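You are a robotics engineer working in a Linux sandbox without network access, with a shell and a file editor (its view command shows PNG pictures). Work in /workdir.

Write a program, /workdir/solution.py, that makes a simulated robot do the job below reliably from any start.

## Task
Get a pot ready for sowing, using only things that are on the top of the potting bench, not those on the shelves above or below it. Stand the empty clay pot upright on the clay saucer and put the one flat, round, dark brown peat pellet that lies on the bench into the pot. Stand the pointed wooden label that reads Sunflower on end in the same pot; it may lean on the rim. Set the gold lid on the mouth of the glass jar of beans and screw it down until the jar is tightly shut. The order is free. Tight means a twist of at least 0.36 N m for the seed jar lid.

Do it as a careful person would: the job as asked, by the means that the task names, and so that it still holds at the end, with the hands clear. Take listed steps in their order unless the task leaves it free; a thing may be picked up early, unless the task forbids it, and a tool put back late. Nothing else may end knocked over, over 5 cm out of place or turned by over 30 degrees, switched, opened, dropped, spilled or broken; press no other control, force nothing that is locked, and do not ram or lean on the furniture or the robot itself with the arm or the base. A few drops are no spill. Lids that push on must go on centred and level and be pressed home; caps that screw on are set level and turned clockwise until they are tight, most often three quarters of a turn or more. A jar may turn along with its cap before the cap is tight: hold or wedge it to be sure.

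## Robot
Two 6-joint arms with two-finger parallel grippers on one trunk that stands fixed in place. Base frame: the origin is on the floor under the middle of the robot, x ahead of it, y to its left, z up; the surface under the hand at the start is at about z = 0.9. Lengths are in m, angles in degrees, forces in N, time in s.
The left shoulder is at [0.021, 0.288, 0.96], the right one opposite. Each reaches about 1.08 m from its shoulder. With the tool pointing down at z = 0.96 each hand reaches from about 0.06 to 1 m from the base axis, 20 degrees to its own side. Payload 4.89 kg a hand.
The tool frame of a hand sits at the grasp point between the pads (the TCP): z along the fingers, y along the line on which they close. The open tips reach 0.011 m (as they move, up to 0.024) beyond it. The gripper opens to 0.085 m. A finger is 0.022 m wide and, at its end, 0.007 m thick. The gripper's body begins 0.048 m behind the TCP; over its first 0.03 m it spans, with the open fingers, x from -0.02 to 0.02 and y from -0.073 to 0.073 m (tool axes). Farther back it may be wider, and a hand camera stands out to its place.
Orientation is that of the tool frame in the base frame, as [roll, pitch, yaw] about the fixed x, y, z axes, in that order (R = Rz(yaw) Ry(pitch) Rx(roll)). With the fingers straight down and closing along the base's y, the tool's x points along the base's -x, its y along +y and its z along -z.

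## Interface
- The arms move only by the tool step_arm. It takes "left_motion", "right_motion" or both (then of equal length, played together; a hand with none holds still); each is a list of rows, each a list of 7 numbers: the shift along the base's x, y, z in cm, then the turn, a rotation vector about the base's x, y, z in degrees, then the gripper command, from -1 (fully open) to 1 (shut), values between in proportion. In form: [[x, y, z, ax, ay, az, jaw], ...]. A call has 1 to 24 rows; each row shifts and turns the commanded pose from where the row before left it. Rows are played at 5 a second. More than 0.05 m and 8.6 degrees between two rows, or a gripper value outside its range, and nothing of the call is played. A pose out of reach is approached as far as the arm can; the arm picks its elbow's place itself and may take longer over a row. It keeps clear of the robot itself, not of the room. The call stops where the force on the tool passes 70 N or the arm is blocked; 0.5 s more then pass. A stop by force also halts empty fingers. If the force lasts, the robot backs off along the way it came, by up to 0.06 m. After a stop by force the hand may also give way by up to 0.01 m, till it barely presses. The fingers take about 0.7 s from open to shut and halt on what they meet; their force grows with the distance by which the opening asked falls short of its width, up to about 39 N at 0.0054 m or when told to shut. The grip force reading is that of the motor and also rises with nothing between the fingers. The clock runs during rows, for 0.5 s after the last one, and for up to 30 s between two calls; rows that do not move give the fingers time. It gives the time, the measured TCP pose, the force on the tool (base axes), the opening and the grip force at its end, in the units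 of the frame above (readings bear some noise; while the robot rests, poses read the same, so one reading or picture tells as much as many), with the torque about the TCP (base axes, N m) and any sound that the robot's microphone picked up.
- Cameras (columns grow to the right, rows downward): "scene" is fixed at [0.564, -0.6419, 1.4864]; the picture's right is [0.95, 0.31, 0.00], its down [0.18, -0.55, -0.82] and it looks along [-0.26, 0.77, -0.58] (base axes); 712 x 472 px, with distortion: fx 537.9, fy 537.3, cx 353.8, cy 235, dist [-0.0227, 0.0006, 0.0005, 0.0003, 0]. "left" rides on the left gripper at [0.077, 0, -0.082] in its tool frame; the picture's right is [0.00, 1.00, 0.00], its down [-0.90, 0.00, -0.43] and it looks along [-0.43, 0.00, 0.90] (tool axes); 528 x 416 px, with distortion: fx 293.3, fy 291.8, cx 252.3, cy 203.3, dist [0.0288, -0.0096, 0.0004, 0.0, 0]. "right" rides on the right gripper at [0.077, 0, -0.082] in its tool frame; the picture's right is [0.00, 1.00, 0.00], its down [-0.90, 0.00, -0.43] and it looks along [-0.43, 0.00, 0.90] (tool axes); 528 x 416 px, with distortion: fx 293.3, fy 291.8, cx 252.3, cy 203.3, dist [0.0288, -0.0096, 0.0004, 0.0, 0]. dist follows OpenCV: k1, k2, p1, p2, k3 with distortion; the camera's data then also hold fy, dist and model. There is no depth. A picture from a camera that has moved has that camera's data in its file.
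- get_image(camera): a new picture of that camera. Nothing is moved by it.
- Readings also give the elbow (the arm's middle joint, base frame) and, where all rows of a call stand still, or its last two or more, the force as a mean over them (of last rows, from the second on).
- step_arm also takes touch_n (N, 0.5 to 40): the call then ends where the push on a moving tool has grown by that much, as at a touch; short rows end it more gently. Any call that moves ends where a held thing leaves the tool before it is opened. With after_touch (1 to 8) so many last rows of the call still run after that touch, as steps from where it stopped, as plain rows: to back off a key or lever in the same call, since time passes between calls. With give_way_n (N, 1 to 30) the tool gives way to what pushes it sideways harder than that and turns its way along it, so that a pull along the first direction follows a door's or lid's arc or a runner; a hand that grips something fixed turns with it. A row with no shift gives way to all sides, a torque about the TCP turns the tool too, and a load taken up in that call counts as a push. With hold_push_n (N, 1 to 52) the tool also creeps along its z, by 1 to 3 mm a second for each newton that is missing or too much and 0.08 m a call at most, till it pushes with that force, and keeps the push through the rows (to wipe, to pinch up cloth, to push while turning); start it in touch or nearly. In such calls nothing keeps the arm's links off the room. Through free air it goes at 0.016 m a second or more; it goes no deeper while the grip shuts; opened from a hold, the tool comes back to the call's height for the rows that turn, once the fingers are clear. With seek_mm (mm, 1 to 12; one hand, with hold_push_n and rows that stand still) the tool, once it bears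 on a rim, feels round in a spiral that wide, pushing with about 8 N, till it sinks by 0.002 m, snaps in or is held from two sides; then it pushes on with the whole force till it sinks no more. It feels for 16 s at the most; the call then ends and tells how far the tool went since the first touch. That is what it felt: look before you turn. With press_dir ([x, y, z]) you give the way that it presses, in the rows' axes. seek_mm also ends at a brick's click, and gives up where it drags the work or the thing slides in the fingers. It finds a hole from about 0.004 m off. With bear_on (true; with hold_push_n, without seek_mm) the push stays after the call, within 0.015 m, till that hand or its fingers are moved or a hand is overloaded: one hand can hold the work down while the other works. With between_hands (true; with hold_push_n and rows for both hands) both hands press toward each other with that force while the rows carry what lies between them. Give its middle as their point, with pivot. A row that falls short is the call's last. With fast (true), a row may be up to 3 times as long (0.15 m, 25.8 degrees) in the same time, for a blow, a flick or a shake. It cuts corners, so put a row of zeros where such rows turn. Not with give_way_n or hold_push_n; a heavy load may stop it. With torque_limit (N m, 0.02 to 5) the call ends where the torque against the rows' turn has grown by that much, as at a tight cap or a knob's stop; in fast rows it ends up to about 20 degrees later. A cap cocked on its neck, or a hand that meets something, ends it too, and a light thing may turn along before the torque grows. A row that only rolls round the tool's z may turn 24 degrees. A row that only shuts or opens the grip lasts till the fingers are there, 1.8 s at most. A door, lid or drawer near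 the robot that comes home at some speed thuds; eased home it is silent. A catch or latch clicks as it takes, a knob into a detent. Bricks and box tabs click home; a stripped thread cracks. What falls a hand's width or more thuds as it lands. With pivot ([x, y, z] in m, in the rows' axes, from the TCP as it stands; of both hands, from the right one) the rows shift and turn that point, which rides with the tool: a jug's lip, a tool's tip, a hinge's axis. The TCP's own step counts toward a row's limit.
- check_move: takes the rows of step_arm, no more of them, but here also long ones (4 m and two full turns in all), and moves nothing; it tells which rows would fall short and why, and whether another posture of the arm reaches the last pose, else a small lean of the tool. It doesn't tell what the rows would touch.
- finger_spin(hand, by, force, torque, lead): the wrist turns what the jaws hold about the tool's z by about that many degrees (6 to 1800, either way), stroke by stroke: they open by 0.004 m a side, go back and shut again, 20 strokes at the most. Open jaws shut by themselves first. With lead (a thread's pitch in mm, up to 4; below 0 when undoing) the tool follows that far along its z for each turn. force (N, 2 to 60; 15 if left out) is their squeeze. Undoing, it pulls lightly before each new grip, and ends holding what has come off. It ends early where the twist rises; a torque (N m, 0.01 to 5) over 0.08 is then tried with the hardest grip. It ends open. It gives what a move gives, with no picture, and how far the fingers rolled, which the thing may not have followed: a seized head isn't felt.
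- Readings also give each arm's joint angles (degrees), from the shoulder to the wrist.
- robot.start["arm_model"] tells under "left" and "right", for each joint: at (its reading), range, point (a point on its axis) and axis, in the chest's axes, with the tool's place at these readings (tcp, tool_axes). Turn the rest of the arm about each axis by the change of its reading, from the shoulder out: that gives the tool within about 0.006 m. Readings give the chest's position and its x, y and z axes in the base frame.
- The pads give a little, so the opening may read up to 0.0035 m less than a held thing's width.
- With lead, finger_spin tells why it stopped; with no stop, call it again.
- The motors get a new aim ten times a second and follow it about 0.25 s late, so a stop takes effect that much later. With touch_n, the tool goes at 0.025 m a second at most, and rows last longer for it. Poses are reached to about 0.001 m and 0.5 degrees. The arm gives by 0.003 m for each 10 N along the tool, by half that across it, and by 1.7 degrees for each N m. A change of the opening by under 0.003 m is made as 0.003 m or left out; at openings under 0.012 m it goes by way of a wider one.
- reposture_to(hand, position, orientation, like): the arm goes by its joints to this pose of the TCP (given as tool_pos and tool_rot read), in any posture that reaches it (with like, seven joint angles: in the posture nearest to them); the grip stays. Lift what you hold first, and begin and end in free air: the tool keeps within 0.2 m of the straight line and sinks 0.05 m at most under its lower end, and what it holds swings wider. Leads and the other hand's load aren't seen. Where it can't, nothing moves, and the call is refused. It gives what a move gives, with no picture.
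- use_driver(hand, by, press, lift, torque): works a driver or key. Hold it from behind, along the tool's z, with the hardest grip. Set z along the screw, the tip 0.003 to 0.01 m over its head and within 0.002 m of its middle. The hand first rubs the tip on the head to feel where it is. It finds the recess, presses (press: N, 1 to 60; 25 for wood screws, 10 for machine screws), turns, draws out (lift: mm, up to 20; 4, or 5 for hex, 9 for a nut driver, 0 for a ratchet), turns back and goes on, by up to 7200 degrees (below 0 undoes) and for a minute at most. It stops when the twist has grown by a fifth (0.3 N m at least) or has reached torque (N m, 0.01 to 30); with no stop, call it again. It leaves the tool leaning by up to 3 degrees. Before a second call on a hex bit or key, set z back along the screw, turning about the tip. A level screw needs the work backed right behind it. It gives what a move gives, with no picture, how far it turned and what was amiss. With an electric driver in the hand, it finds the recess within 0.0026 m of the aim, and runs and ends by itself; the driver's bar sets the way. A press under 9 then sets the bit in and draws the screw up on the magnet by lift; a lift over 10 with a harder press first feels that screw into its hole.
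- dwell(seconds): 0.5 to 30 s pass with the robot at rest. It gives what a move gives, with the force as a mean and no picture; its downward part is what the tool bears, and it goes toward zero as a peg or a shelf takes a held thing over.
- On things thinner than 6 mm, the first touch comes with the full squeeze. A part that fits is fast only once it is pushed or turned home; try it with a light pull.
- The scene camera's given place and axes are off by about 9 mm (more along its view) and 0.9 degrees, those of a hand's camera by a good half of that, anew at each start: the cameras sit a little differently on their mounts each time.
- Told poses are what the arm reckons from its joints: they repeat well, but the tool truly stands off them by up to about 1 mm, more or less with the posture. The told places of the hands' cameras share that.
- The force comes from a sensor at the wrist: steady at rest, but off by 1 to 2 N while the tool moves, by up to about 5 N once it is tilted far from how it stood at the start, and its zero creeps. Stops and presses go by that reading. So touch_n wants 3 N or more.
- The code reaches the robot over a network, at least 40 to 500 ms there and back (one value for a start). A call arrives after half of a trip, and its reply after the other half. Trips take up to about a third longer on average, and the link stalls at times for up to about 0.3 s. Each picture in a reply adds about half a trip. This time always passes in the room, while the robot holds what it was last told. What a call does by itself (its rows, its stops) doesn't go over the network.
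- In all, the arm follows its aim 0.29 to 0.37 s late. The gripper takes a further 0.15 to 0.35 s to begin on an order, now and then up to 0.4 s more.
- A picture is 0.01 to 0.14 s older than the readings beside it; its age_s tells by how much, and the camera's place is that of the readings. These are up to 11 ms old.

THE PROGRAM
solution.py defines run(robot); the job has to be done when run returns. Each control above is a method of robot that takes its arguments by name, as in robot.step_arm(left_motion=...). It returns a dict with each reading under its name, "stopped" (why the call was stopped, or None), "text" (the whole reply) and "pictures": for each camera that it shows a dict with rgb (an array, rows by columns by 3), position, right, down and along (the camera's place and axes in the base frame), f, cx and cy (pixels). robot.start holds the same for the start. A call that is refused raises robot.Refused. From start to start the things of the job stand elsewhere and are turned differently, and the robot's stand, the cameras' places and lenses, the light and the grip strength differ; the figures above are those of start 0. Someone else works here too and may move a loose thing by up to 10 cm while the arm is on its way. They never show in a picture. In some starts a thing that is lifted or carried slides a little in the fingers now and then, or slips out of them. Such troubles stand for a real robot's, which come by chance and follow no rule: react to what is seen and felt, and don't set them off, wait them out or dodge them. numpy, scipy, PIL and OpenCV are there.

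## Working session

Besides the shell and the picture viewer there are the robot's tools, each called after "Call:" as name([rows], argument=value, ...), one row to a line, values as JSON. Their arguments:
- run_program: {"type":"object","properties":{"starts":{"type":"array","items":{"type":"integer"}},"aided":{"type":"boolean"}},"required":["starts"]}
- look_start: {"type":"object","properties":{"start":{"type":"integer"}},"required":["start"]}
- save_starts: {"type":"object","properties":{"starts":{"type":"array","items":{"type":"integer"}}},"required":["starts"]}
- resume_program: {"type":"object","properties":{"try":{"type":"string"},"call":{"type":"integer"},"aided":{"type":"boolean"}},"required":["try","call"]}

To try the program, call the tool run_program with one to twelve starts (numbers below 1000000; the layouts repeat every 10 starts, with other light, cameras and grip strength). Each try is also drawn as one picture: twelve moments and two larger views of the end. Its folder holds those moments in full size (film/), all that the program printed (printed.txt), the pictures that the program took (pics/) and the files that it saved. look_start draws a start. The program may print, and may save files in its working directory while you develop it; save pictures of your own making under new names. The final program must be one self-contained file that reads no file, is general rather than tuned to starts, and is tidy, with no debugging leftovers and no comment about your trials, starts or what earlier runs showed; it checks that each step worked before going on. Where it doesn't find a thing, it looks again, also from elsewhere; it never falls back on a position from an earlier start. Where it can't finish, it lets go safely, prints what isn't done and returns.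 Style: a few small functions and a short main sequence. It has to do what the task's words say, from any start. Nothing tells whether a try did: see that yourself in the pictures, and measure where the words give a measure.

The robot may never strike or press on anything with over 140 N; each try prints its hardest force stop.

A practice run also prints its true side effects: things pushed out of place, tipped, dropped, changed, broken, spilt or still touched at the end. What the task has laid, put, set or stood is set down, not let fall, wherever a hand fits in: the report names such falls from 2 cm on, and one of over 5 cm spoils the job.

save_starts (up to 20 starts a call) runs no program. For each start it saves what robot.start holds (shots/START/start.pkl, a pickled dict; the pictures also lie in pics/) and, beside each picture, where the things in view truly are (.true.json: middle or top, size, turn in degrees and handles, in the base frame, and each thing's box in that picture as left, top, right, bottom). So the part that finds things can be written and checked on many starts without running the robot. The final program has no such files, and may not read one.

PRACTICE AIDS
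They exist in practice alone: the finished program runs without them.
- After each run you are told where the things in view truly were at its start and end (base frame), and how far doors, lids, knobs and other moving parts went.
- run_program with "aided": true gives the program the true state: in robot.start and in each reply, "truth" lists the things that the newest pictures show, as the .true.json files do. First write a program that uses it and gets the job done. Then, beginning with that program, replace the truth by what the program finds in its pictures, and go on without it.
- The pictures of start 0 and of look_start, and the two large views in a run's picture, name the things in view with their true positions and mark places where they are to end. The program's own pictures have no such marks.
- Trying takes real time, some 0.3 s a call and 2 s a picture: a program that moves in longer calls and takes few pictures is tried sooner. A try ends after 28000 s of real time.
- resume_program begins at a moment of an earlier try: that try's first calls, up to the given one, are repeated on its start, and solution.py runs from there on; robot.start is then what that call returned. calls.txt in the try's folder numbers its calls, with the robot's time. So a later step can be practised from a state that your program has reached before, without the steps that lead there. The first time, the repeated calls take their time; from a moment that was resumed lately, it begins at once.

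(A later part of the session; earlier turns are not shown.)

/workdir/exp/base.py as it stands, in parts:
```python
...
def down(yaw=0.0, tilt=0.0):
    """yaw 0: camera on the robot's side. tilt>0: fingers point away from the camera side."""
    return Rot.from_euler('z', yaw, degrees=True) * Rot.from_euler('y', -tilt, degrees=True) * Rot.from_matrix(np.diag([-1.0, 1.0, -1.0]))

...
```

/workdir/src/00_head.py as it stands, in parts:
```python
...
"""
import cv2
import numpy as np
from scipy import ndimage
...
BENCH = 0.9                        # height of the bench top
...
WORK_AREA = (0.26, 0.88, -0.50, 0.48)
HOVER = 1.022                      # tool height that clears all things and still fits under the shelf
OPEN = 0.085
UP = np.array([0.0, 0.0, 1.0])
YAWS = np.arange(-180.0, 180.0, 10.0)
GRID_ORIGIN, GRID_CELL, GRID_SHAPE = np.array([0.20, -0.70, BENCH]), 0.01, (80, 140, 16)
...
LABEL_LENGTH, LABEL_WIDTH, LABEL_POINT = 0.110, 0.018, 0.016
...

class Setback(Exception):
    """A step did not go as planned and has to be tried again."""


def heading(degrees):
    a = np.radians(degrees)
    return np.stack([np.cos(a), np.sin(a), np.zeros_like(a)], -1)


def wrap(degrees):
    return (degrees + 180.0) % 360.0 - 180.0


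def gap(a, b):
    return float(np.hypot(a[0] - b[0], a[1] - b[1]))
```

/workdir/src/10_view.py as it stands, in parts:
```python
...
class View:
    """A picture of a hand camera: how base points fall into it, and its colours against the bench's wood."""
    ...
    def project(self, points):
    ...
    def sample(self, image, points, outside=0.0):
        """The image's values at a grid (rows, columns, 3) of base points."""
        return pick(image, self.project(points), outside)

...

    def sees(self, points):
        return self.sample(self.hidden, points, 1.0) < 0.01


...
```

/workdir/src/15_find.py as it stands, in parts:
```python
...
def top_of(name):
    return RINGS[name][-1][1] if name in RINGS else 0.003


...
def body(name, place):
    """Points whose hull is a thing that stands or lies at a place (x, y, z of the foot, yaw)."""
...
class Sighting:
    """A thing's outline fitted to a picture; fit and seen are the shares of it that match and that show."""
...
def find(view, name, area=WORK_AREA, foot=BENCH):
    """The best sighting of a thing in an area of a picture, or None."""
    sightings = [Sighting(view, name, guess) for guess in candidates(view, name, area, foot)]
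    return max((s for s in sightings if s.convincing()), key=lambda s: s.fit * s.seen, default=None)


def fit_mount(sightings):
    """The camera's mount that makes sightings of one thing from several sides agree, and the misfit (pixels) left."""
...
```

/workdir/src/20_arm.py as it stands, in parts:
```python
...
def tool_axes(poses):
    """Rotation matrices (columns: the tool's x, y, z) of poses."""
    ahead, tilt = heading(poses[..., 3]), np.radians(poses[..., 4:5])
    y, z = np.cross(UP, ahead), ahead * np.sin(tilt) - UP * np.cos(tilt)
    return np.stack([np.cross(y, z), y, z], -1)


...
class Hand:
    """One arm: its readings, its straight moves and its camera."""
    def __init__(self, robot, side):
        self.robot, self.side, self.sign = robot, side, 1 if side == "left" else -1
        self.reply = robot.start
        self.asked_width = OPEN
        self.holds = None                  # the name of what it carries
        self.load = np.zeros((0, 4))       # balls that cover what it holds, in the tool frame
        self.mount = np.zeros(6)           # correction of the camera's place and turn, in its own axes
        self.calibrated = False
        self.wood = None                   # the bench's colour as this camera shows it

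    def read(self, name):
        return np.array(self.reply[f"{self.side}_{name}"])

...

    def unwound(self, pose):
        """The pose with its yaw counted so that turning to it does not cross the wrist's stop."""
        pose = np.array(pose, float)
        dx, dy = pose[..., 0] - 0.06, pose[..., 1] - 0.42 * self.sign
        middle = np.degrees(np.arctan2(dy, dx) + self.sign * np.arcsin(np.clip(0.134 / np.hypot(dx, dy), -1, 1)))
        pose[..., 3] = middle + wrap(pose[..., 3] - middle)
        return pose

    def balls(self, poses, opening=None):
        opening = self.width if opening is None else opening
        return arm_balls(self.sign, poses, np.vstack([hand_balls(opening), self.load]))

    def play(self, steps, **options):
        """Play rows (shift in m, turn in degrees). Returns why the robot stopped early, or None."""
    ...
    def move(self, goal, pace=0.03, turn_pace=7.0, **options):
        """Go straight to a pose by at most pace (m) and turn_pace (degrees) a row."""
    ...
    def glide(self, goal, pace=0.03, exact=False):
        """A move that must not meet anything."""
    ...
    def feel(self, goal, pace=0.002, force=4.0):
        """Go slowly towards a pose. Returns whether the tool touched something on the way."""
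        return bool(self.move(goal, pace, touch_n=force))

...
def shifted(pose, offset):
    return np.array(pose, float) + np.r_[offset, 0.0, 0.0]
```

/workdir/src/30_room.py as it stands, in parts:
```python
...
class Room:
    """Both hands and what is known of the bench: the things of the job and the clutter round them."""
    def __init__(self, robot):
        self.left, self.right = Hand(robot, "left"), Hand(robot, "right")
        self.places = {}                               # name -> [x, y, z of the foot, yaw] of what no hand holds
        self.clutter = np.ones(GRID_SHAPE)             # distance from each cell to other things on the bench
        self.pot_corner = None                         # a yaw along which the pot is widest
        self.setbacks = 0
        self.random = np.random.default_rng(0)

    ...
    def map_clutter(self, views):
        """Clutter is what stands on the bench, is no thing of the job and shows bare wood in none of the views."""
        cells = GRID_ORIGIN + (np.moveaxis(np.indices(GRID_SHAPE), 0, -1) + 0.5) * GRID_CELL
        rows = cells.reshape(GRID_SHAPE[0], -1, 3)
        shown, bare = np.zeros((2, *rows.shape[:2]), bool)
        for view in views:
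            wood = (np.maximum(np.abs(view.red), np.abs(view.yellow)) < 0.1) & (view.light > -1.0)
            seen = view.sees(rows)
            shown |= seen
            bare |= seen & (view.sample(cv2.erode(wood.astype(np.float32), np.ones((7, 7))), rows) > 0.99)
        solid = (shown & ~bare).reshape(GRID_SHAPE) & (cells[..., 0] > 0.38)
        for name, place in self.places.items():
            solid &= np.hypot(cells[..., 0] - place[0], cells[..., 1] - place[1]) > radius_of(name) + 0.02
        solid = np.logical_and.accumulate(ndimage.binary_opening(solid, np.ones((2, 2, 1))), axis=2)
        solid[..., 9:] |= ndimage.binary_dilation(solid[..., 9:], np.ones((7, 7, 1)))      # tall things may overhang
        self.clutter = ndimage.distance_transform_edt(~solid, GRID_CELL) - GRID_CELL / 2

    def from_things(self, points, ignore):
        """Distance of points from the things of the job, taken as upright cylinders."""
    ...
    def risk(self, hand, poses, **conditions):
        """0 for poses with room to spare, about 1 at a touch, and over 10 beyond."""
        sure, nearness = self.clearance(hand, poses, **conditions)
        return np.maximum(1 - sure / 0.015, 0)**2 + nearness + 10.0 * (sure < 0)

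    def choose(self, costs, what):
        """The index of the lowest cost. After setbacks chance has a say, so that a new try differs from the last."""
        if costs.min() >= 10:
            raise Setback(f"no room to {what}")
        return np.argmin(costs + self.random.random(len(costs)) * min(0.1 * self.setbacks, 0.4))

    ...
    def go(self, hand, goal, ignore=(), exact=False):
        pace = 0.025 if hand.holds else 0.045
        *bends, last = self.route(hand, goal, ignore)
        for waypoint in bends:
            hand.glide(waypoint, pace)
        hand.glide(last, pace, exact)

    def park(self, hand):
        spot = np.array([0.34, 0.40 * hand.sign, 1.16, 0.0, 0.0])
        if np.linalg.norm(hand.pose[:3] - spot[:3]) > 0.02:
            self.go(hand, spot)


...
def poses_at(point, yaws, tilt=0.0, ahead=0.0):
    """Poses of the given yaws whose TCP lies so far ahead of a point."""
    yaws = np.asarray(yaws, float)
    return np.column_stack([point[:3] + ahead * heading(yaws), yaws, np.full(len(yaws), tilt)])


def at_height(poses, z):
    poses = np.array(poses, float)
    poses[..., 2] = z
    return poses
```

```bash
cd /workdir && cat > src/35_look.py <<'E'


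# ---------------------------------------------------------------- looking

def look(hand):
    return View(hand.robot.get_image(camera=hand.side)["pictures"][hand.side], hand)


def around(place, reach=0.135):
    return np.clip(np.repeat(place[:2], 2) + np.array([-1, 1, -1, 1]) * reach, np.repeat(WORK_AREA[::2], 2), np.repeat(WORK_AREA[1::2], 2))


def search(room, names):
    """Look over the bench from above for things, in each round from other spots. The first round maps the clutter too."""
    best, views, first = {}, [], not room.mapped
    for scatter in (0.0, 0.0, 1.0, 1.0, 1.0, 1.0):
        hand = room.right if len(views) % 8 else room.left
        room.park(room.other(hand))
        for x, y in SURVEY_SPOTS:
            pose = np.array([x, y * hand.sign, 1.17, 0.0, 0.0]) + room.random.uniform(-1, 1, 5) * [0.02, 0.07, 0.03, 50, 0] * scatter
            room.go(hand, pose)
            views.append(look(hand))
            for name in names:
                sighting = find(views[-1], "beans" if name == "jar" else name)
                worth = sighting.fit * sighting.seen / np.linalg.norm(views[-1].eye - sighting.place[:3]) if sighting else 0.0
                if worth > best.get(name, 0.0):
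                    best[name], room.places[name] = worth, sighting.place
        if first and len(views) == 8:
            room.map_clutter(views)
        if room.mapped and len(best) == len(names):
            return


def notice(room, view, name):
    """Sight a thing near its last place, and note any other loose thing in the picture that has been moved."""
    for other, place in list(room.places.items()):
        if other != name and other not in room.settled:
            sighting = find(view, "beans" if other == "jar" else other, around(place))
            if sighting and gap(sighting.place, place) > 0.02:
                room.places[other] = sighting.place
    place = room.places[name]
    sighting = find(view, name, around(place), place[2])
    rough = sighting or name == "jar" and find(view, "beans", around(place))
    if rough:
        room.places[name] = rough.place
    return sighting


def awkwardness(room, hand, poses, name):
    """A small cost for turning the wrist far, and for having another thing between the camera and this one."""
    sight = at_height(poses[:, :3] - 0.04 * heading(poses[:, 3]), room.places[name][2] + 0.06)
    turning = np.abs(hand.unwound(poses)[:, 3] - hand.pose[3])
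    return turning / 1500 + 0.3 * np.clip(1 - room.from_things(sight, (name, *RESTS_ON.get(name, ()))) / 0.025, 0, 1)


def locate(room, hand, name, z=HOVER, ahead=0.0, yaws=YAWS):
    """Look at a thing from close by until it is where the hand expected it; after a miss, from higher up and another side."""
    missed, lost = [], False
    for _ in range(7):
        place = room.places[name]
        poses = poses_at(at_height(place, z), yaws, ahead=ahead)
        if lost:
            poses = np.vstack([poses_at(at_height(place, height), YAWS, ahead=0.02) for height in (HOVER, HOVER + 0.08)])
        costs = room.risk(hand, poses) + awkwardness(room, hand, poses, name) + 3 * (1.2 - poses[:, 2]) * lost
        costs += sum(0.4 * np.maximum(1 - np.abs(wrap(poses[:, 3] - yaw)) / 70, 0) for yaw in missed)
        room.go(hand, poses[room.choose(costs, f"look at the {name}")])
        sighting = notice(room, look(hand), name)
        if sighting and not lost and gap(sighting.place, place) < (0.003 if name == "jar" else 0.012):
            return sighting
        lost = not sighting and room.places[name] is place
        missed += [hand.pose[3]] * lost
    del room.places[name]
    raise Setback(f"the {name} is not to be seen")


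def calibrate(room, hand, names):
    """Find how a camera truly sits on its hand, from views of one thing from several sides and heights."""
    name = min((name for name in names if name in room.places), key=lambda name: names.index(name) != room.setbacks % len(names), default=None)
    if name is None:
        raise Setback(f"nothing to set the {hand.side} camera by")
    room.park(room.other(hand))
    sightings = []
    for turn, z, ahead in ((0, HOVER, 0.0), (0, 0.965, 0.0), (-100, HOVER, 0.0), (100, HOVER, 0.0), (50, HOVER, 0.04)) * 2:
        place = room.places[name]
        poses = poses_at(at_height(place, z), YAWS, ahead=ahead)
        costs = room.risk(hand, poses) + np.abs(wrap(YAWS - hand.middle_yaw(place) - turn)) / 100
        if costs.min() > 3:
            continue
        room.go(hand, poses[costs.argmin()])
        sighting = notice(room, look(hand), name)
        if sighting:
            sightings = sightings * (gap(sighting.place, place) < 0.03) + [sighting]
        if len(sightings) >= 5:
            mount, misfit = fit_mount(sightings)
            if misfit < 0.6:
                hand.mount, hand.calibrated = mount, True
                return
    raise Setback(f"the {hand.side} camera could not be set by the {name}")
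E
cat > src/40_handle.py <<'E'


# ---------------------------------------------------------------- taking and leaving

def grasps_of(name, place):
    """Poses at which the fingers lie round a thing; a label is taken by its edges, with its point towards the camera."""
    point = place[:3] + GRIPS[name].height * UP
    if name == "label":
        return poses_at(point - LABEL_GRIP * heading(place[3]), place[3] + 180 + np.arange(-14, 15, 2))
    return poses_at(point, YAWS)


def grasp_costs(room, hand, name, **conditions):
    grasps = grasps_of(name, room.places[name])
    ways = np.stack([grasps, at_height(grasps, (grasps[0, 2] + HOVER) / 2), at_height(grasps, HOVER)])
    costs = room.risk(hand, ways, ignore=(name, *RESTS_ON.get(name, ()), *conditions.pop("ignore", ())), opening=GRIPS[name].opening, **conditions).max(0)
    return grasps, costs + (name == "label") * np.abs(wrap(grasps[:, 3] - room.places[name][3] - 180)) / 25


def better_hand(room, name):
    """The hand that has more room to take a thing and to bring it to the saucer."""
    over = poses_at(at_height(room.places["saucer"], HOVER), YAWS)
    hands = (room.right, room.left)
    costs = [grasp_costs(room, hand, name, ignore=("arm",))[1].min() + room.risk(hand, over, ignore=("arm",)).min() + 0.5 * (hand is room.left) for hand in hands]
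    hand = hands[room.choose(np.array(costs), f"take the {name}")]
    room.park(room.other(hand))
    return hand


def close_on(room, hand, name):
    """Shut the fingers round a thing, which they must then feel."""
    grip = GRIPS[name]
    hand.grip(grip.narrowest - 0.005)
    hand.holds, hand.load, hand.origin = name, np.array(grip.balls), hand.pose
    room.places.pop(name, None)
    check_hold(hand)


def check_hold(hand):
    if not hand.grips():
        raise Setback(f"the {hand.holds} is not in the hand")


def reach_for(room, hand, name):
    """Bring the open fingers round a thing, looking at it again on the way down."""
    hand.grip(OPEN)
    locate(room, hand, name)
    locate(room, hand, name, z=min(room.places[name][2] + GRIPS[name].height + 0.04, HOVER))
    grasps, costs = grasp_costs(room, hand, name)
    grasp = grasps[room.choose(costs + awkwardness(room, hand, grasps, name), f"take the {name}")]
    hand.grip(GRIPS[name].opening)
    room.go(hand, shifted(grasp, 0.028 * UP), exact=True)
    if name == "label":                    # so thin that the fingertips have to brush the bench
        hand.glide(shifted(grasp, 0.005 * UP))
        hand.feel(shifted(grasp, -0.004 * UP), 0.001)
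    elif hand.feel(grasp, 0.004):
        raise Setback(f"the fingers met something on their way to the {name}")


def lift(hand, height):
    hand.glide(shifted(hand.pose, height * UP), 0.008)
    check_hold(hand)


def release(room, hand, place, opening):
    hand.grip(opening)
    room.places[hand.holds] = np.array(place, float)
    hand.holds, hand.load = None, np.zeros((0, 4))


def withdraw(hand):
    """Back the empty fingers out of whatever they are round or in."""
    pose = hand.pose
    if pose[4] > 20:
        hand.move(shifted(pose, -0.07 * heading(pose[3]) + 0.004 * UP), 0.015)
    elif pose[2] < HOVER - 0.002:
        hand.move(at_height(pose, HOVER), 0.015)
    hand.grip(OPEN)


def let_go(room, hand):
    """After a setback: put back what the hand still holds, and leave it open and clear."""
    if hand.holds and hand.grips():
        with suppress(Setback):
            if hand.pose[4] < 20 and hand.pose[2] < HOVER:
                hand.move(at_height(hand.pose, HOVER if gap(hand.pose, hand.origin) > 0.01 else hand.pose[2]), 0.008)
            room.go(hand, shifted(hand.origin, 0.022 * UP), ignore=RESTS_ON.get(hand.holds, ()))
        if hand.grips():
            hand.feel(at_height(hand.pose, hand.origin[2] - 0.005), 0.004)
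    if hand.holds:
        release(room, hand, [*hand.pose[:2], BENCH, hand.pose[3] + 180], GRIPS[hand.holds].opening)
    elif hand.width > hand.asked_width + 0.002:
        hand.grip(min(hand.width + 0.02, OPEN))
    withdraw(hand)
E
cat > src/45_pot.py <<'E'


# ---------------------------------------------------------------- the pot

def square_grip(room, hand):
    """The pot grips like a hexagon: turn the fingers round it until they lie on two opposite flats."""
    for side in (1, -2, 0):
        close_on(room, hand, "pot")
        width = hand.width + 0.002
        if width < 0.0715 or not side:
            return
        pose = hand.pose
        release(room, hand, [*pose[:2], pose[2] - GRIPS["pot"].height, 0.0], OPEN)
        if side == 1:
            off_flat = np.copysign(30 - np.degrees(np.arccos(min(width / 0.08, 1.0))), hand.middle_yaw(pose) - pose[3])
        hand.glide(pose + [0, 0, 0, side * off_flat, 0])


def see_pot(room, hand):
    """Check that the pot stands in the middle of the saucer. Returns the view straight down into the pot."""
    guess = room.places["saucer"]
    room.settled -= {"pot"}
    top = locate(room, hand, "pot", ahead=CAMERA_BACK)
    poses = poses_at(at_height(top.place, HOVER + 0.01), YAWS, ahead=-0.02)
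    for _ in range(3):
        k = room.choose(room.risk(hand, poses, ignore=("label",)) + awkwardness(room, hand, poses, "pot"), "look at the saucer")
        room.go(hand, poses[k], ignore=("label",))
        view = look(hand)
        view.hide(body("pot", top.place))
        saucer = Sighting(view, "saucer", guess)
        if saucer.fit > 0.6 and saucer.seen > 0.2 and gap(saucer.place, top.place) < 0.011:
            room.places["saucer"] = saucer.place
            room.settled |= {"pot", "saucer"}
            return top
        poses = poses[np.abs(wrap(poses[:, 3] - poses[k, 3])) > 45]
    raise Setback("the pot does not stand in the middle of the saucer")


def stand_pot(room):
    hand = better_hand(room, "pot")
    reach_for(room, hand, "pot")
    square_grip(room, hand)
    lift(hand, 0.028)
    over = poses_at(at_height(room.places["saucer"], hand.pose[2]), YAWS)
    yaws = YAWS[room.risk(hand, over, ignore=("saucer",)) < 5]
    room.settled -= {"saucer"}
    saucer = locate(room, hand, "saucer", z=hand.pose[2], ahead=0.04, yaws=yaws if len(yaws) else YAWS).place
    room.settled |= {"saucer"}
    goal = np.r_[saucer[:2], POT_FOOT + GRIPS["pot"].height, hand.pose[3:]]
    room.go(hand, at_height(goal, hand.pose[2]), ignore=("saucer",), exact=True)
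    touched = hand.feel(shifted(goal, -0.008 * UP))
    check_hold(hand)
    if not touched:
        raise Setback("the pot did not come to rest")
    room.pot_corner = hand.pose[3] + 30
    release(room, hand, [*hand.pose[:2], POT_FOOT, 0.0], OPEN)
    withdraw(hand)
    see_pot(room, hand)


def inside(top, z, radius):
    """Redness and brightness on a level disc in the pot, from a sighting straight down into it."""
    points = at_height(top.place[:3], z) + np.linspace(0.2, 1, 8)[:, None, None] * radius * heading(YAWS)
    return top.view.sample(top.view.red, points), top.view.sample(top.view.light, points)


def drop_pellet(room):
    hand = better_hand(room, "pellet")
    reach_for(room, hand, "pellet")
    close_on(room, hand, "pellet")
    lift(hand, 0.02)
    pot = locate(room, hand, "pot", yaws=room.pot_corner + np.arange(0, 360, 60)).place
    if gap(pot, room.places["saucer"]) > 0.012:
        room.settled -= {"pot"}
        raise Setback("the pot is no longer on the saucer")
    goal = np.r_[pot[:2], POT_FLOOR + GRIPS["pellet"].height + 0.001, hand.pose[3:]]
    hand.glide(at_height(goal, HOVER), exact=True)
    hand.feel(goal, 0.004, 3.0)
    check_hold(hand)
    if hand.pose[2] > HOVER - 0.022:
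        raise Setback("the pellet does not go into the pot")
    hand.glide(shifted(hand.pose, 0.002 * UP))
    release(room, hand, [*pot[:2], POT_FLOOR, 0.0], hand.width + 0.006)
    withdraw(hand)
    top = see_pot(room, hand)
    room.settled |= {"pellet"}


def stand_label(room):
    hand = better_hand(room, "label")
    pot = see_pot(room, hand).place
    reach_for(room, hand, "label")
    close_on(room, hand, "label")
    lift(hand, 0.02)
    ends = poses_at(at_height(pot, POT_FLOOR + top_of("pellet")), YAWS, LABEL_TILT, 0.008)
    ends[:, :3] -= tool_axes(ends) @ LABEL_TIP
    ways = np.stack([ends, shifted_all(ends, 0.075 * UP), shifted_all(ends, -0.07 * heading(YAWS))])
    costs = room.risk(hand, ways, ignore=("pot", "saucer", "pellet")).max(0) + (wrap(YAWS - hand.middle_yaw(pot)) / 200)**2
    end = ends[room.choose(costs, "stand the label in the pot")]
    room.go(hand, shifted(end, 0.078 * UP), exact=True)
    hand.feel(shifted(end, -0.004 * UP), 0.004, 3.0)
    if hand.pose[2] > end[2] + 0.02:
        check_hold(hand)
        raise Setback("the label does not go into the pot")
    release(room, hand, [*pot[:2], POT_FLOOR + top_of("pellet"), end[3]], 0.04)
    withdraw(hand)
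    top = see_pot(room, hand)
    room.settled |= {"label"}


def shifted_all(poses, offsets):
    poses = np.array(poses, float)
    poses[..., :3] += offsets
    return poses
E
cat > src/50_jar.py <<'E'


# ---------------------------------------------------------------- the jar

def plan_screwing(room):
    """The hand that turns the lid, its yaw at the start of each stroke, and the other hand's pose round the jar."""
    jar, plans = room.places["jar"], []
    turns = np.stack([poses_at(at_height(jar, z), YAWS) for z in (SEATED_Z, HOVER)])
    holds = np.vstack([poses_at(at_height(jar, HOLD_Z), YAWS, tilt, -0.008) for tilt in (52, 58, 66)])
    ways = np.stack([shifted_all(holds, -back * heading(holds[:, 3])) for back in (0.0, 0.035, 0.07)])
    for turner in (room.left, room.right):
        holder = room.other(turner)
        costs = room.risk(holder, ways, ignore=("arm", "jar"), opening=OPEN).max(0) + 0.3 * (turner is room.right)
        costs += (wrap(holds[:, 3] - holder.middle_yaw(jar)) / 250)**2
        for k in np.argsort(costs)[:30]:
            risks = room.risk(turner, turns, ignore=("jar", "lid"), opening=0.066, other_pose=holds[k]).max(0)
            strokes = np.max([np.roll(risks, back) for back in range(STROKE // 10 + 1)], axis=0)
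            fetching = grasp_costs(room, turner, "lid", other_pose=holds[k])[1].min()
            plans.append((costs[k] + strokes.min() + fetching, turner, YAWS[strokes.argmin()], holds[k]))
    return plans[room.choose(np.array([plan[0] for plan in plans]), "hold the jar")][1:]


def hold_jar(room, hand, hold):
    room.go(hand, shifted(hold, -0.07 * heading(hold[3])))
    if hand.feel(hold, 0.005, 5.0):
        raise Setback("the fingers met something on their way round the jar")
    hand.glide(hold, exact=True)
    if not 0.054 < hand.grip(0.048) < 0.063:
        raise Setback("the jar is not in the hand")


def seat_lid(room, hand, seat):
    """Lower the lid over the jar's mouth, feeling round for it if the lid comes to lie on the rim."""
    room.go(hand, at_height(seat, HOVER), exact=True)
    hand.feel(shifted(seat, -0.005 * UP), 0.001)
    if hand.pose[2] > SEATED_Z + 0.003 and hand.grips():
        hand.play(np.zeros((5, 6)), hold_push_n=8, seek_mm=5)
    check_hold(hand)
    if abs(hand.pose[2] - SEATED_Z) > 0.003:
        raise Setback("the lid does not sit on the jar")
    release(room, hand, [*hand.pose[:2], SEATED_Z - GRIPS["lid"].height, 0.0], 0.068)


def screw_down(hand, start):
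    """Turn the lid clockwise, stroke by stroke, until it resists with the twist that counts as tight."""
    turned = 0.0
    for _ in range(10):
        hand.glide(shifted(start, -turned / 360 * PITCH * UP), exact=True)
        rest = hand.read("ft_torque")[2]
        hand.grip(0.0)
        twist, left = 0.0, float(STROKE)
        while left > 0 and twist < TIGHT:
            step = min(left, 7.0 if twist < 0.2 else 2.0)
            hand.play([[0, 0, -step / 360 * PITCH, 0, 0, -step], np.zeros(6), np.zeros(6)])
            twist, left, turned = hand.read("ft_torque")[2] - rest, left - step, turned + step
        hand.grip(0.068)
        if twist >= TIGHT:
            return turned
    raise Setback("the lid does not take hold on the jar")


def shut_jar(room):
    turner = plan_screwing(room)[0]
    holder = room.other(turner)
    room.park(holder)
    locate(room, turner, "jar", ahead=CAMERA_BACK)
    turner, yaw, hold = plan_screwing(room)
    holder = room.other(turner)
    room.go(turner, np.r_[room.places["lid"][:2], HOVER + 0.05, 0, 0])
    hold_jar(room, holder, hold)
    room.settled |= {"jar"}
    jar = locate(room, turner, "jar", ahead=CAMERA_BACK).place
    reach_for(room, turner, "lid")
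    close_on(room, turner, "lid")
    lift(turner, 0.02)
    seat_lid(room, turner, np.r_[jar[:2], SEATED_Z, yaw, 0.0])
    screw_down(turner, np.r_[turner.pose[:2], SEATED_Z, yaw, 0.0])
    withdraw(turner)
    holder.grip(OPEN)
    withdraw(holder)
    room.settled |= {"lid"}
E
cat > src/90_main.py <<'E'


# ---------------------------------------------------------------- the job

# The thing that each step puts in its place, the step, what else it needs, and what has to be in place before it.
STEPS = (
    ("lid", shut_jar, ("jar",), ()),
    ("pot", stand_pot, ("saucer",), ()),
    ("pellet", drop_pellet, (), ("pot",)),
    ("label", stand_label, (), ("pot",)),
)


def attempt(room, step, names):
    """Do one step: find what it needs first, and leave both hands empty and clear if it goes wrong."""
    try:
        missing = [name for name in (names if room.mapped else THINGS) if name not in room.places]
        if missing:
            search(room, missing)
        for name in names:
            if name not in room.places:
                raise Setback(f"the {name} was not found")
        for hand, targets in ((room.right, ("label", "saucer", "pellet")), (room.left, ("lid", "saucer", "pellet"))):
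            if not hand.calibrated:
                calibrate(room, hand, targets)
        step(room)
    except Setback as setback:
        print(f"Setback: {setback}")
        room.setbacks += 1
        for hand in sorted((room.left, room.right), key=lambda hand: hand.pose[4]):
            let_go(room, hand)


def run(robot):
    room = Room(robot)
    for name, step, needs, after in STEPS * 3:
        for _ in range(2):
            if name not in room.settled and room.settled.issuperset(after):
                attempt(room, step, (name, *needs))
    for hand in (room.left, room.right):
        with suppress(Setback):
            room.park(hand)
    undone = [name for name, *_ in STEPS if name not in room.settled]
    print(f"Not in place: {', '.join(undone)}." if undone else "Done.")
E
python3 - <<'E'
p='/workdir/src/00_head.py'
s=open(p).read()
s=s.replace('import cv2\n','from collections import namedtuple\nfrom contextlib import suppress\n\nimport cv2\n')
s=s.replace('''

class Setback''','''
THINGS = ("pot", "saucer", "pellet", "label", "jar", "lid")
RESTS_ON = {"pot": ("saucer", "pellet", "label"), "saucer": ("pot",)}
SURVEY_SPOTS = ((0.38, 0.32), (0.54, 0.30), (0.54, 0.04), (0.38, 0.04))
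CAMERA_BACK = 0.077
POT_FOOT, POT_FLOOR = 0.905, 0.911
HOLD_Z, SEATED_Z, STROKE, PITCH, TIGHT = 0.955, 1.004, 70, 0.003, 0.6
LABEL_GRIP, LABEL_TILT = 0.036, 72.0
LABEL_TIP = np.array([LABEL_GRIP + LABEL_LENGTH / 2, 0.0, 0.0225])

# How things are taken: the opening, the TCP's height over the foot, the least width when held, and balls that cover them.
Grip = namedtuple("Grip", "opening height narrowest balls")
GRIPS = {
    "pot": Grip(OPEN, 0.066, 0.063, [(0, 0, 0.008, 0.042), (0, 0, 0.036, 0.032)]),
    "pellet": Grip(0.06, 0.0245, 0.034, [(x, y, 0.019, 0.012) for x, y in ((0.009, 0), (-0.009, 0), (0, 0.009), (0, -0.009))]),
    "lid": Grip(0.075, 0.0225, 0.054, [(0.018 * np.cos(a), 0.018 * np.sin(a), 0.014, 0.011) for a in np.arange(8) * np.pi / 4]),
    "label": Grip(0.03, 0.0237, 0.014, [(x, 0, 0.022, 0.008) for x in np.linspace(-0.012, 0.084, 7)]),
}


class Setback''')
open(p,'w').write(s)
p='/workdir/src/20_arm.py'
s=open(p).read()
a=s.index('    def unwound'); b=s.index('    def balls')
s=s[:a]+'''    def middle_yaw(self, point):
        """The yaw at which the wrist, over a point, is midway between its stops."""
        dx, dy = point[..., 0] - 0.06, point[..., 1] - 0.42 * self.sign
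        return np.degrees(np.arctan2(dy, dx) + self.sign * np.arcsin(np.clip(0.134 / np.hypot(dx, dy), -1, 1)))

    def unwound(self, pose):
        """The pose with its yaw counted so that turning to it does not cross the wrist's stop."""
        pose = np.array(pose, float)
        pose[..., 3] = self.middle_yaw(pose) + wrap(pose[..., 3] - self.middle_yaw(pose))
        return pose

    def grips(self):
        return self.width > GRIPS[self.holds].narrowest

'''+s[b:]
s=s.replace('''        self.load = np.zeros((0, 4))       #''','''        self.origin = None                 # the pose at which it took that
        self.load = np.zeros((0, 4))       #''')
open(p,'w').write(s)
p='/workdir/src/30_room.py'
s=open(p).read()
s=s.replace('''        self.setbacks = 0
''','''        self.mapped = False
        self.settled = set()                           # the things that are where the job wants them
        self.setbacks = 0
''')
s=s.replace('''GRID_CELL) - GRID_CELL / 2
''','''GRID_CELL) - GRID_CELL / 2
        self.mapped = True
''')
open(p,'w').write(s)
p='/workdir/src/10_view.py'
s=open(p).read()
s=s.replace('''    def sees(self''','''    def hide(self, points):
        """Count what lies behind the hull of points as not seen."""
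        corners = cv2.convexHull(self.project(points).astype(np.int32))
        cv2.fillConvexPoly(self.hidden, corners, 1.0)

    def sees(self''')
open(p,'w').write(s)
E
cat > exp/debug.py <<'E'


# ---- development only
import pickle, time, traceback
_N = {'clay pot': 'pot', 'clay saucer': 'saucer', 'peat pellet': 'pellet', 'plant label': 'label', 'seed jar': 'jar', 'seed jar lid': 'lid'}
_T, _LOG, _SHOTS, _ST = {}, [], [], {'n': 0, 'depth': 0, 'room': None}
np.set_printoptions(precision=4, suppress=True, linewidth=220)
def _log(*a): _LOG.append('  ' * _ST['depth'] + ' '.join(str(v) for v in a))
def _truth(r):
    for t in r.get('truth', []):
        if t['name'] in _N and 0.8 < t['centre'][2] < 1.3 and abs(t['centre'][1]) < 0.65:
            n = _N[t['name']]; new = (*t['centre'][:2], t['foot_top_z'][0], t['yaw'], t['tilt'])
            if n in _T and new != _T[n]: _log('   *', n, new)
            _T[n] = new
class _Proxy:
    def __init__(s, robot): s.r, s.start, s.Refused = robot, robot.start, robot.Refused; _truth(robot.start)
    def step_arm(s, **k):
        r = s.r.step_arm(**k); _ST['n'] += 1
        side = 'left' if 'left_motion' in k else 'right'; rows = k[side + '_motion']
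        extra = [l[:150] for l in r['text'].split('\n') if 'heard' in l or 'since the first' in l or 'short' in l]
        h = Hand(s, side); h.reply = r
        _log(f"#{_ST['n']} t{r['t']:.0f} {side[0]} n{len(rows)}", {a: b for a, b in k.items() if 'motion' not in a} or '', h.pose[:3], h.pose[3:].round(1), 'w', r[side + '_grip_width'], 'F', r[side + '_contact_force'], 'Tz', r[side + '_ft_torque'][2], (r['stopped'] or '')[:130], *extra)
        _truth(r); return r
    def get_image(s, **k):
        r = s.r.get_image(**k); _ST['n'] += 1; _log(f"#{_ST['n']} image {len(_SHOTS)}"); _truth(r)
        h = getattr(_ST['room'], k['camera']); p = dict(r['pictures'][h.side]); p['rgb'] = cv2.imencode('.png', p['rgb'])[1]
        _SHOTS.append(dict(side=h.side, pos=h.read('tool_pos'), rot=h.read('tool_rot'), width=h.width, load=h.load, mount=h.mount, pic=p, truth=dict(_T), places=dict(_ST['room'].places), tag=_ST.get('tag')))
        return r
def _trace(name):
    f = globals()[name]
    def g(*a, **k):
        _log('>', name, *[v for v in a if isinstance(v, (str, tuple, list))]); _ST['depth'] += 1; old = _ST.get('tag'); _ST['tag'] = name + ':' + ','.join(v for v in a if isinstance(v, str))
        try:
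            out = f(*a, **k)
            if isinstance(out, Sighting):
                t = _T.get(out.name)
                _log('= seen', out.name, out.place, f'fit {out.fit:.2f} seen {out.seen:.2f}', 'err', None if t is None else (1000 * (out.place[:2] - t[:2])).round(1))
            elif name in ('screw_down', 'plan_screwing'): _log('=', out)
            elif name == 'search': _log('=', a[0].places)
            elif name == 'calibrate': _log('=', a[1].mount)
            return out
        except Setback as e:
            _log('! Setback', e); raise
        finally: _ST['depth'] -= 1; _ST['tag'] = old
    globals()[name] = g
for _n in 'search notice locate calibrate reach_for close_on release let_go square_grip see_pot stand_pot drop_pellet stand_label plan_screwing hold_jar seat_lid screw_down shut_jar'.split():
    if _n in globals(): _trace(_n)
STEPS = tuple((s[0], globals()[[n for n in ('shut_jar', 'stand_pot', 'drop_pellet', 'stand_label') if n == s[1].__name__][0]], *s[2:]) for s in STEPS)
_init = Room.__init__
def _init2(s, robot): _init(s, robot); _ST['room'] = s
Room.__init__ = _init2
_run = run
def run(robot):
    t0 = time.time()
    try: _run(_Proxy(robot))
    except Exception: print(traceback.format_exc()[-900:])
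    finally:
        open('log.txt', 'w').write('\n'.join(_LOG)); pickle.dump(_SHOTS, open('shots.pkl', 'wb'))
        print('calls', _ST['n'], 'pics', len(_SHOTS), 'real', round(time.time() - t0), 'cpu', round(time.process_time()))
E
cat > build.sh <<'E'
#!/bin/sh
cd /workdir
cat src/*.py "$@" > solution.py
python3 -c "import ast,sys; ast.parse(open('solution.py').read())" && python3 -m pyflakes solution.py 2>/dev/null; wc -l solution.py
E
chmod +x build.sh; ./build.sh exp/debug.py; python3 -c "import solution"
```

```text
1143 solution.py
```

Call:
run_program(starts=[0,1], aided=true)

```text
start 0: the program ran to its end; ended at 325 s after 188 calls; force stops 0; side effects: peat pellet is still touched; picture: runs/008_start0/film.png
truly, at the start (base frame, m): clay pot middle [0.355, -0.059, 0.937], turned -105.0 degrees; clay saucer middle [0.583, -0.063, 0.907], turned 156.0 degrees; peat pellet middle [0.458, 0.039, 0.904], turned -153.0 degrees; plant label middle [0.401, -0.202, 0.901], turned -90.0 degrees; seed jar middle [0.547, 0.082, 0.944], turned -62.0 degrees; seed jar lid middle [0.45, 0.25, 0.906], turned -180.0 degrees; heat mat dial middle [0.712, 0.258, 0.94], turned to -60.0 degrees (shut -60.0, open 60.0); seedling tray middle [0.46, 0.47, 0.934], turned -180.0 degrees; garden trowel middle [0.478, -0.38, 0.913], turned -172.0 degrees
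truly, at the end (base frame, m): clay pot middle [0.584, -0.064, 0.942], turned -105.0 degrees; clay saucer middle [0.583, -0.063, 0.907], turned 156.0 degrees; peat pellet middle [0.459, 0.04, 0.924], turned -152.0 degrees; plant label middle [0.401, -0.202, 0.901], turned -90.0 degrees; seed jar middle [0.546, 0.082, 0.944], turned -62.0 degrees; seedling tray middle [0.46, 0.47, 0.934], turned -180.0 degrees; heat mat dial middle [0.712, 0.258, 0.94], turned to -60.0 degrees (shut -60.0, open 60.0); heat mat middle [0.73, 0.398, 0.916], turned -90.0 degrees; spider plant middle [0.789, -0.173, 0.975], turned -180.0 degrees
truly, parts that move: heat mat dial turns from -60 (shut) to 60 (open) degrees: -60 at the start, -60 to -60 on the way, -60 at the end; bag sealer press arm turns from -32 (shut) to 0 (open) degrees: -32 at the start, -32 to -32 on the way, -32 at the end
Setback: the jar is not to be seen
Setback: the jar is not to be seen
Setback: the pot is not to be seen
Traceback (most recent call last):
  File "solution.py", line 1139, in run
    try: _run(_Proxy(robot))
         ~~~~^^^^^^^^^^^^^^^
  File "solution.py", line 1079, in run
    attempt(room, step, (name, *needs))
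    ~~~~~~~^^^^^^^^^^^^^^^^^^^^^^^^^^^^
  File "solution.py", line 1066, in attempt
    step(room)
    ~~~~^^^^^^
  File "solution.py", line 1118, in g
    out = f(*a, **k)
  File "solution.py", line 917, in drop_pellet
    pot = locate(room, hand, "pot", yaws=room.pot_corner + np.arange(0, 360, 60)).place
          ~~~~~~^^^^^^^^^^^^^^^^^^^^^^^^^^^^^^^^^^^^^^^^^^^^^^^^^^^^^^^^^^^^^^^^^
  File "solution.py", line 1118, in g
    out = f(*a, **k)
  File "solution.py", line 713, in locate
    place = room.places[name]
            ~~~~~~~~~~~^^^^^^
KeyError: 'pot'

calls 188 pics 55 real 476 cpu 23

start 1: the program ran to its end; ended at 368 s after 255 calls; force stops 0; side effects: clay pot tipped; peat pellet is still touched; picture: runs/008_start1/film.png
truly, at the start (base frame, m): clay pot middle [0.319, -0.152, 0.937], turned -49.0 degrees; clay saucer middle [0.678, 0.051, 0.907], turned -108.0 degrees; peat pellet middle [0.601, -0.06, 0.904], turned -12.0 degrees; plant label middle [0.556, -0.304, 0.901], turned 149.0 degrees; seed jar middle [0.461, -0.095, 0.944], turned 11.0 degrees; peat pellet middle [0.724, 0.058, 1.364], turned -90.0 degrees; peat pellet middle [0.722, -0.039, 1.364], turned -92.0 degrees; seed jar lid middle [0.4, 0.2, 0.906], turned -180.0 degrees; garden trowel middle [0.428, -0.43, 0.913], turned -172.0 degrees; heat mat dial middle [0.662, 0.208, 0.94], turned to -60.0 degrees (shut -60.0, open 60.0); spider plant middle [0.739, -0.223, 0.975], turned -180.0 degrees; bag sealer press arm middle [0.654, -0.6, 1.065], turned to -32.0 degrees (shut -32.0, open 0.0); heat mat middle [0.68, 0.348, 0.916], turned -90.0 degrees; bag sealer middle [0.66, -0.54, 0.945], turned 180.0 degrees
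truly, at the end (base frame, m): clay pot middle [0.643, 0.031, 0.943], turned -27.0 degrees; clay saucer middle [0.678, 0.051, 0.907], turned -108.0 degrees; peat pellet middle [0.604, -0.061, 0.924], turned -13.0 degrees; plant label middle [0.556, -0.304, 0.901], turned 149.0 degrees; seed jar middle [0.461, -0.095, 0.944], turned 12.0 degrees; seed jar lid middle [0.461, -0.095, 0.985], turned -115.0 degrees; spider plant middle [0.739, -0.223, 0.975], turned -180.0 degrees; seedling tray middle [0.41, 0.42, 0.934], turned -180.0 degrees; heat mat dial middle [0.662, 0.208, 0.94], turned to -60.0 degrees (shut -60.0, open 60.0); heat mat middle [0.68, 0.348, 0.916], turned -90.0 degrees; garden trowel middle [0.428, -0.43, 0.913], turned -172.0 degrees; peat pellet middle [0.722, -0.039, 1.364], turned -92.0 degrees
truly, parts that move: heat mat dial turns from -60 (shut) to 60 (open) degrees: -60 at the start, -60 to -60 on the way, -60 at the end; bag sealer press arm turns from -32 (shut) to 0 (open) degrees: -32 at the start, -32 to -32 on the way, -32 at the end
Setback: the pot is not to be seen
Traceback (most recent call last):
  File "solution.py", line 1139, in run
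    try: _run(_Proxy(robot))
         ~~~~^^^^^^^^^^^^^^^
  File "solution.py", line 1079, in run
    attempt(room, step, (name, *needs))
    ~~~~~~~^^^^^^^^^^^^^^^^^^^^^^^^^^^^
  File "solution.py", line 1066, in attempt
    step(room)
    ~~~~^^^^^^
  File "solution.py", line 1118, in g
    out = f(*a, **k)
  File "solution.py", line 917, in drop_pellet
    pot = locate(room, hand, "pot", yaws=room.pot_corner + np.arange(0, 360, 60)).place
          ~~~~~~^^^^^^^^^^^^^^^^^^^^^^^^^^^^^^^^^^^^^^^^^^^^^^^^^^^^^^^^^^^^^^^^^
  File "solution.py", line 1118, in g
    out = f(*a, **k)
  File "solution.py", line 713, in locate
    place = room.places[name]
            ~~~~~~~~~~~^^^^^^
KeyError: 'pot'

calls 255 pics 40 real 678 cpu 19
```

```bash
cd /workdir && wc -l src/*; ls runs
```

```text
   83 src/00_head.py
   79 src/10_view.py
  209 src/15_find.py
  153 src/20_arm.py
  129 src/30_room.py
   98 src/35_look.py
   94 src/40_handle.py
  114 src/45_pot.py
   81 src/50_jar.py
   44 src/90_main.py
 1084 total
002_start0
003_start0
004_start0
005_start0
006_start0
007_start1
007_start10
007_start11
007_start12
007_start2
007_start3
007_start4
007_start5
007_start6
007_start7
007_start8
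007_start9
008_start0
008_start1
```

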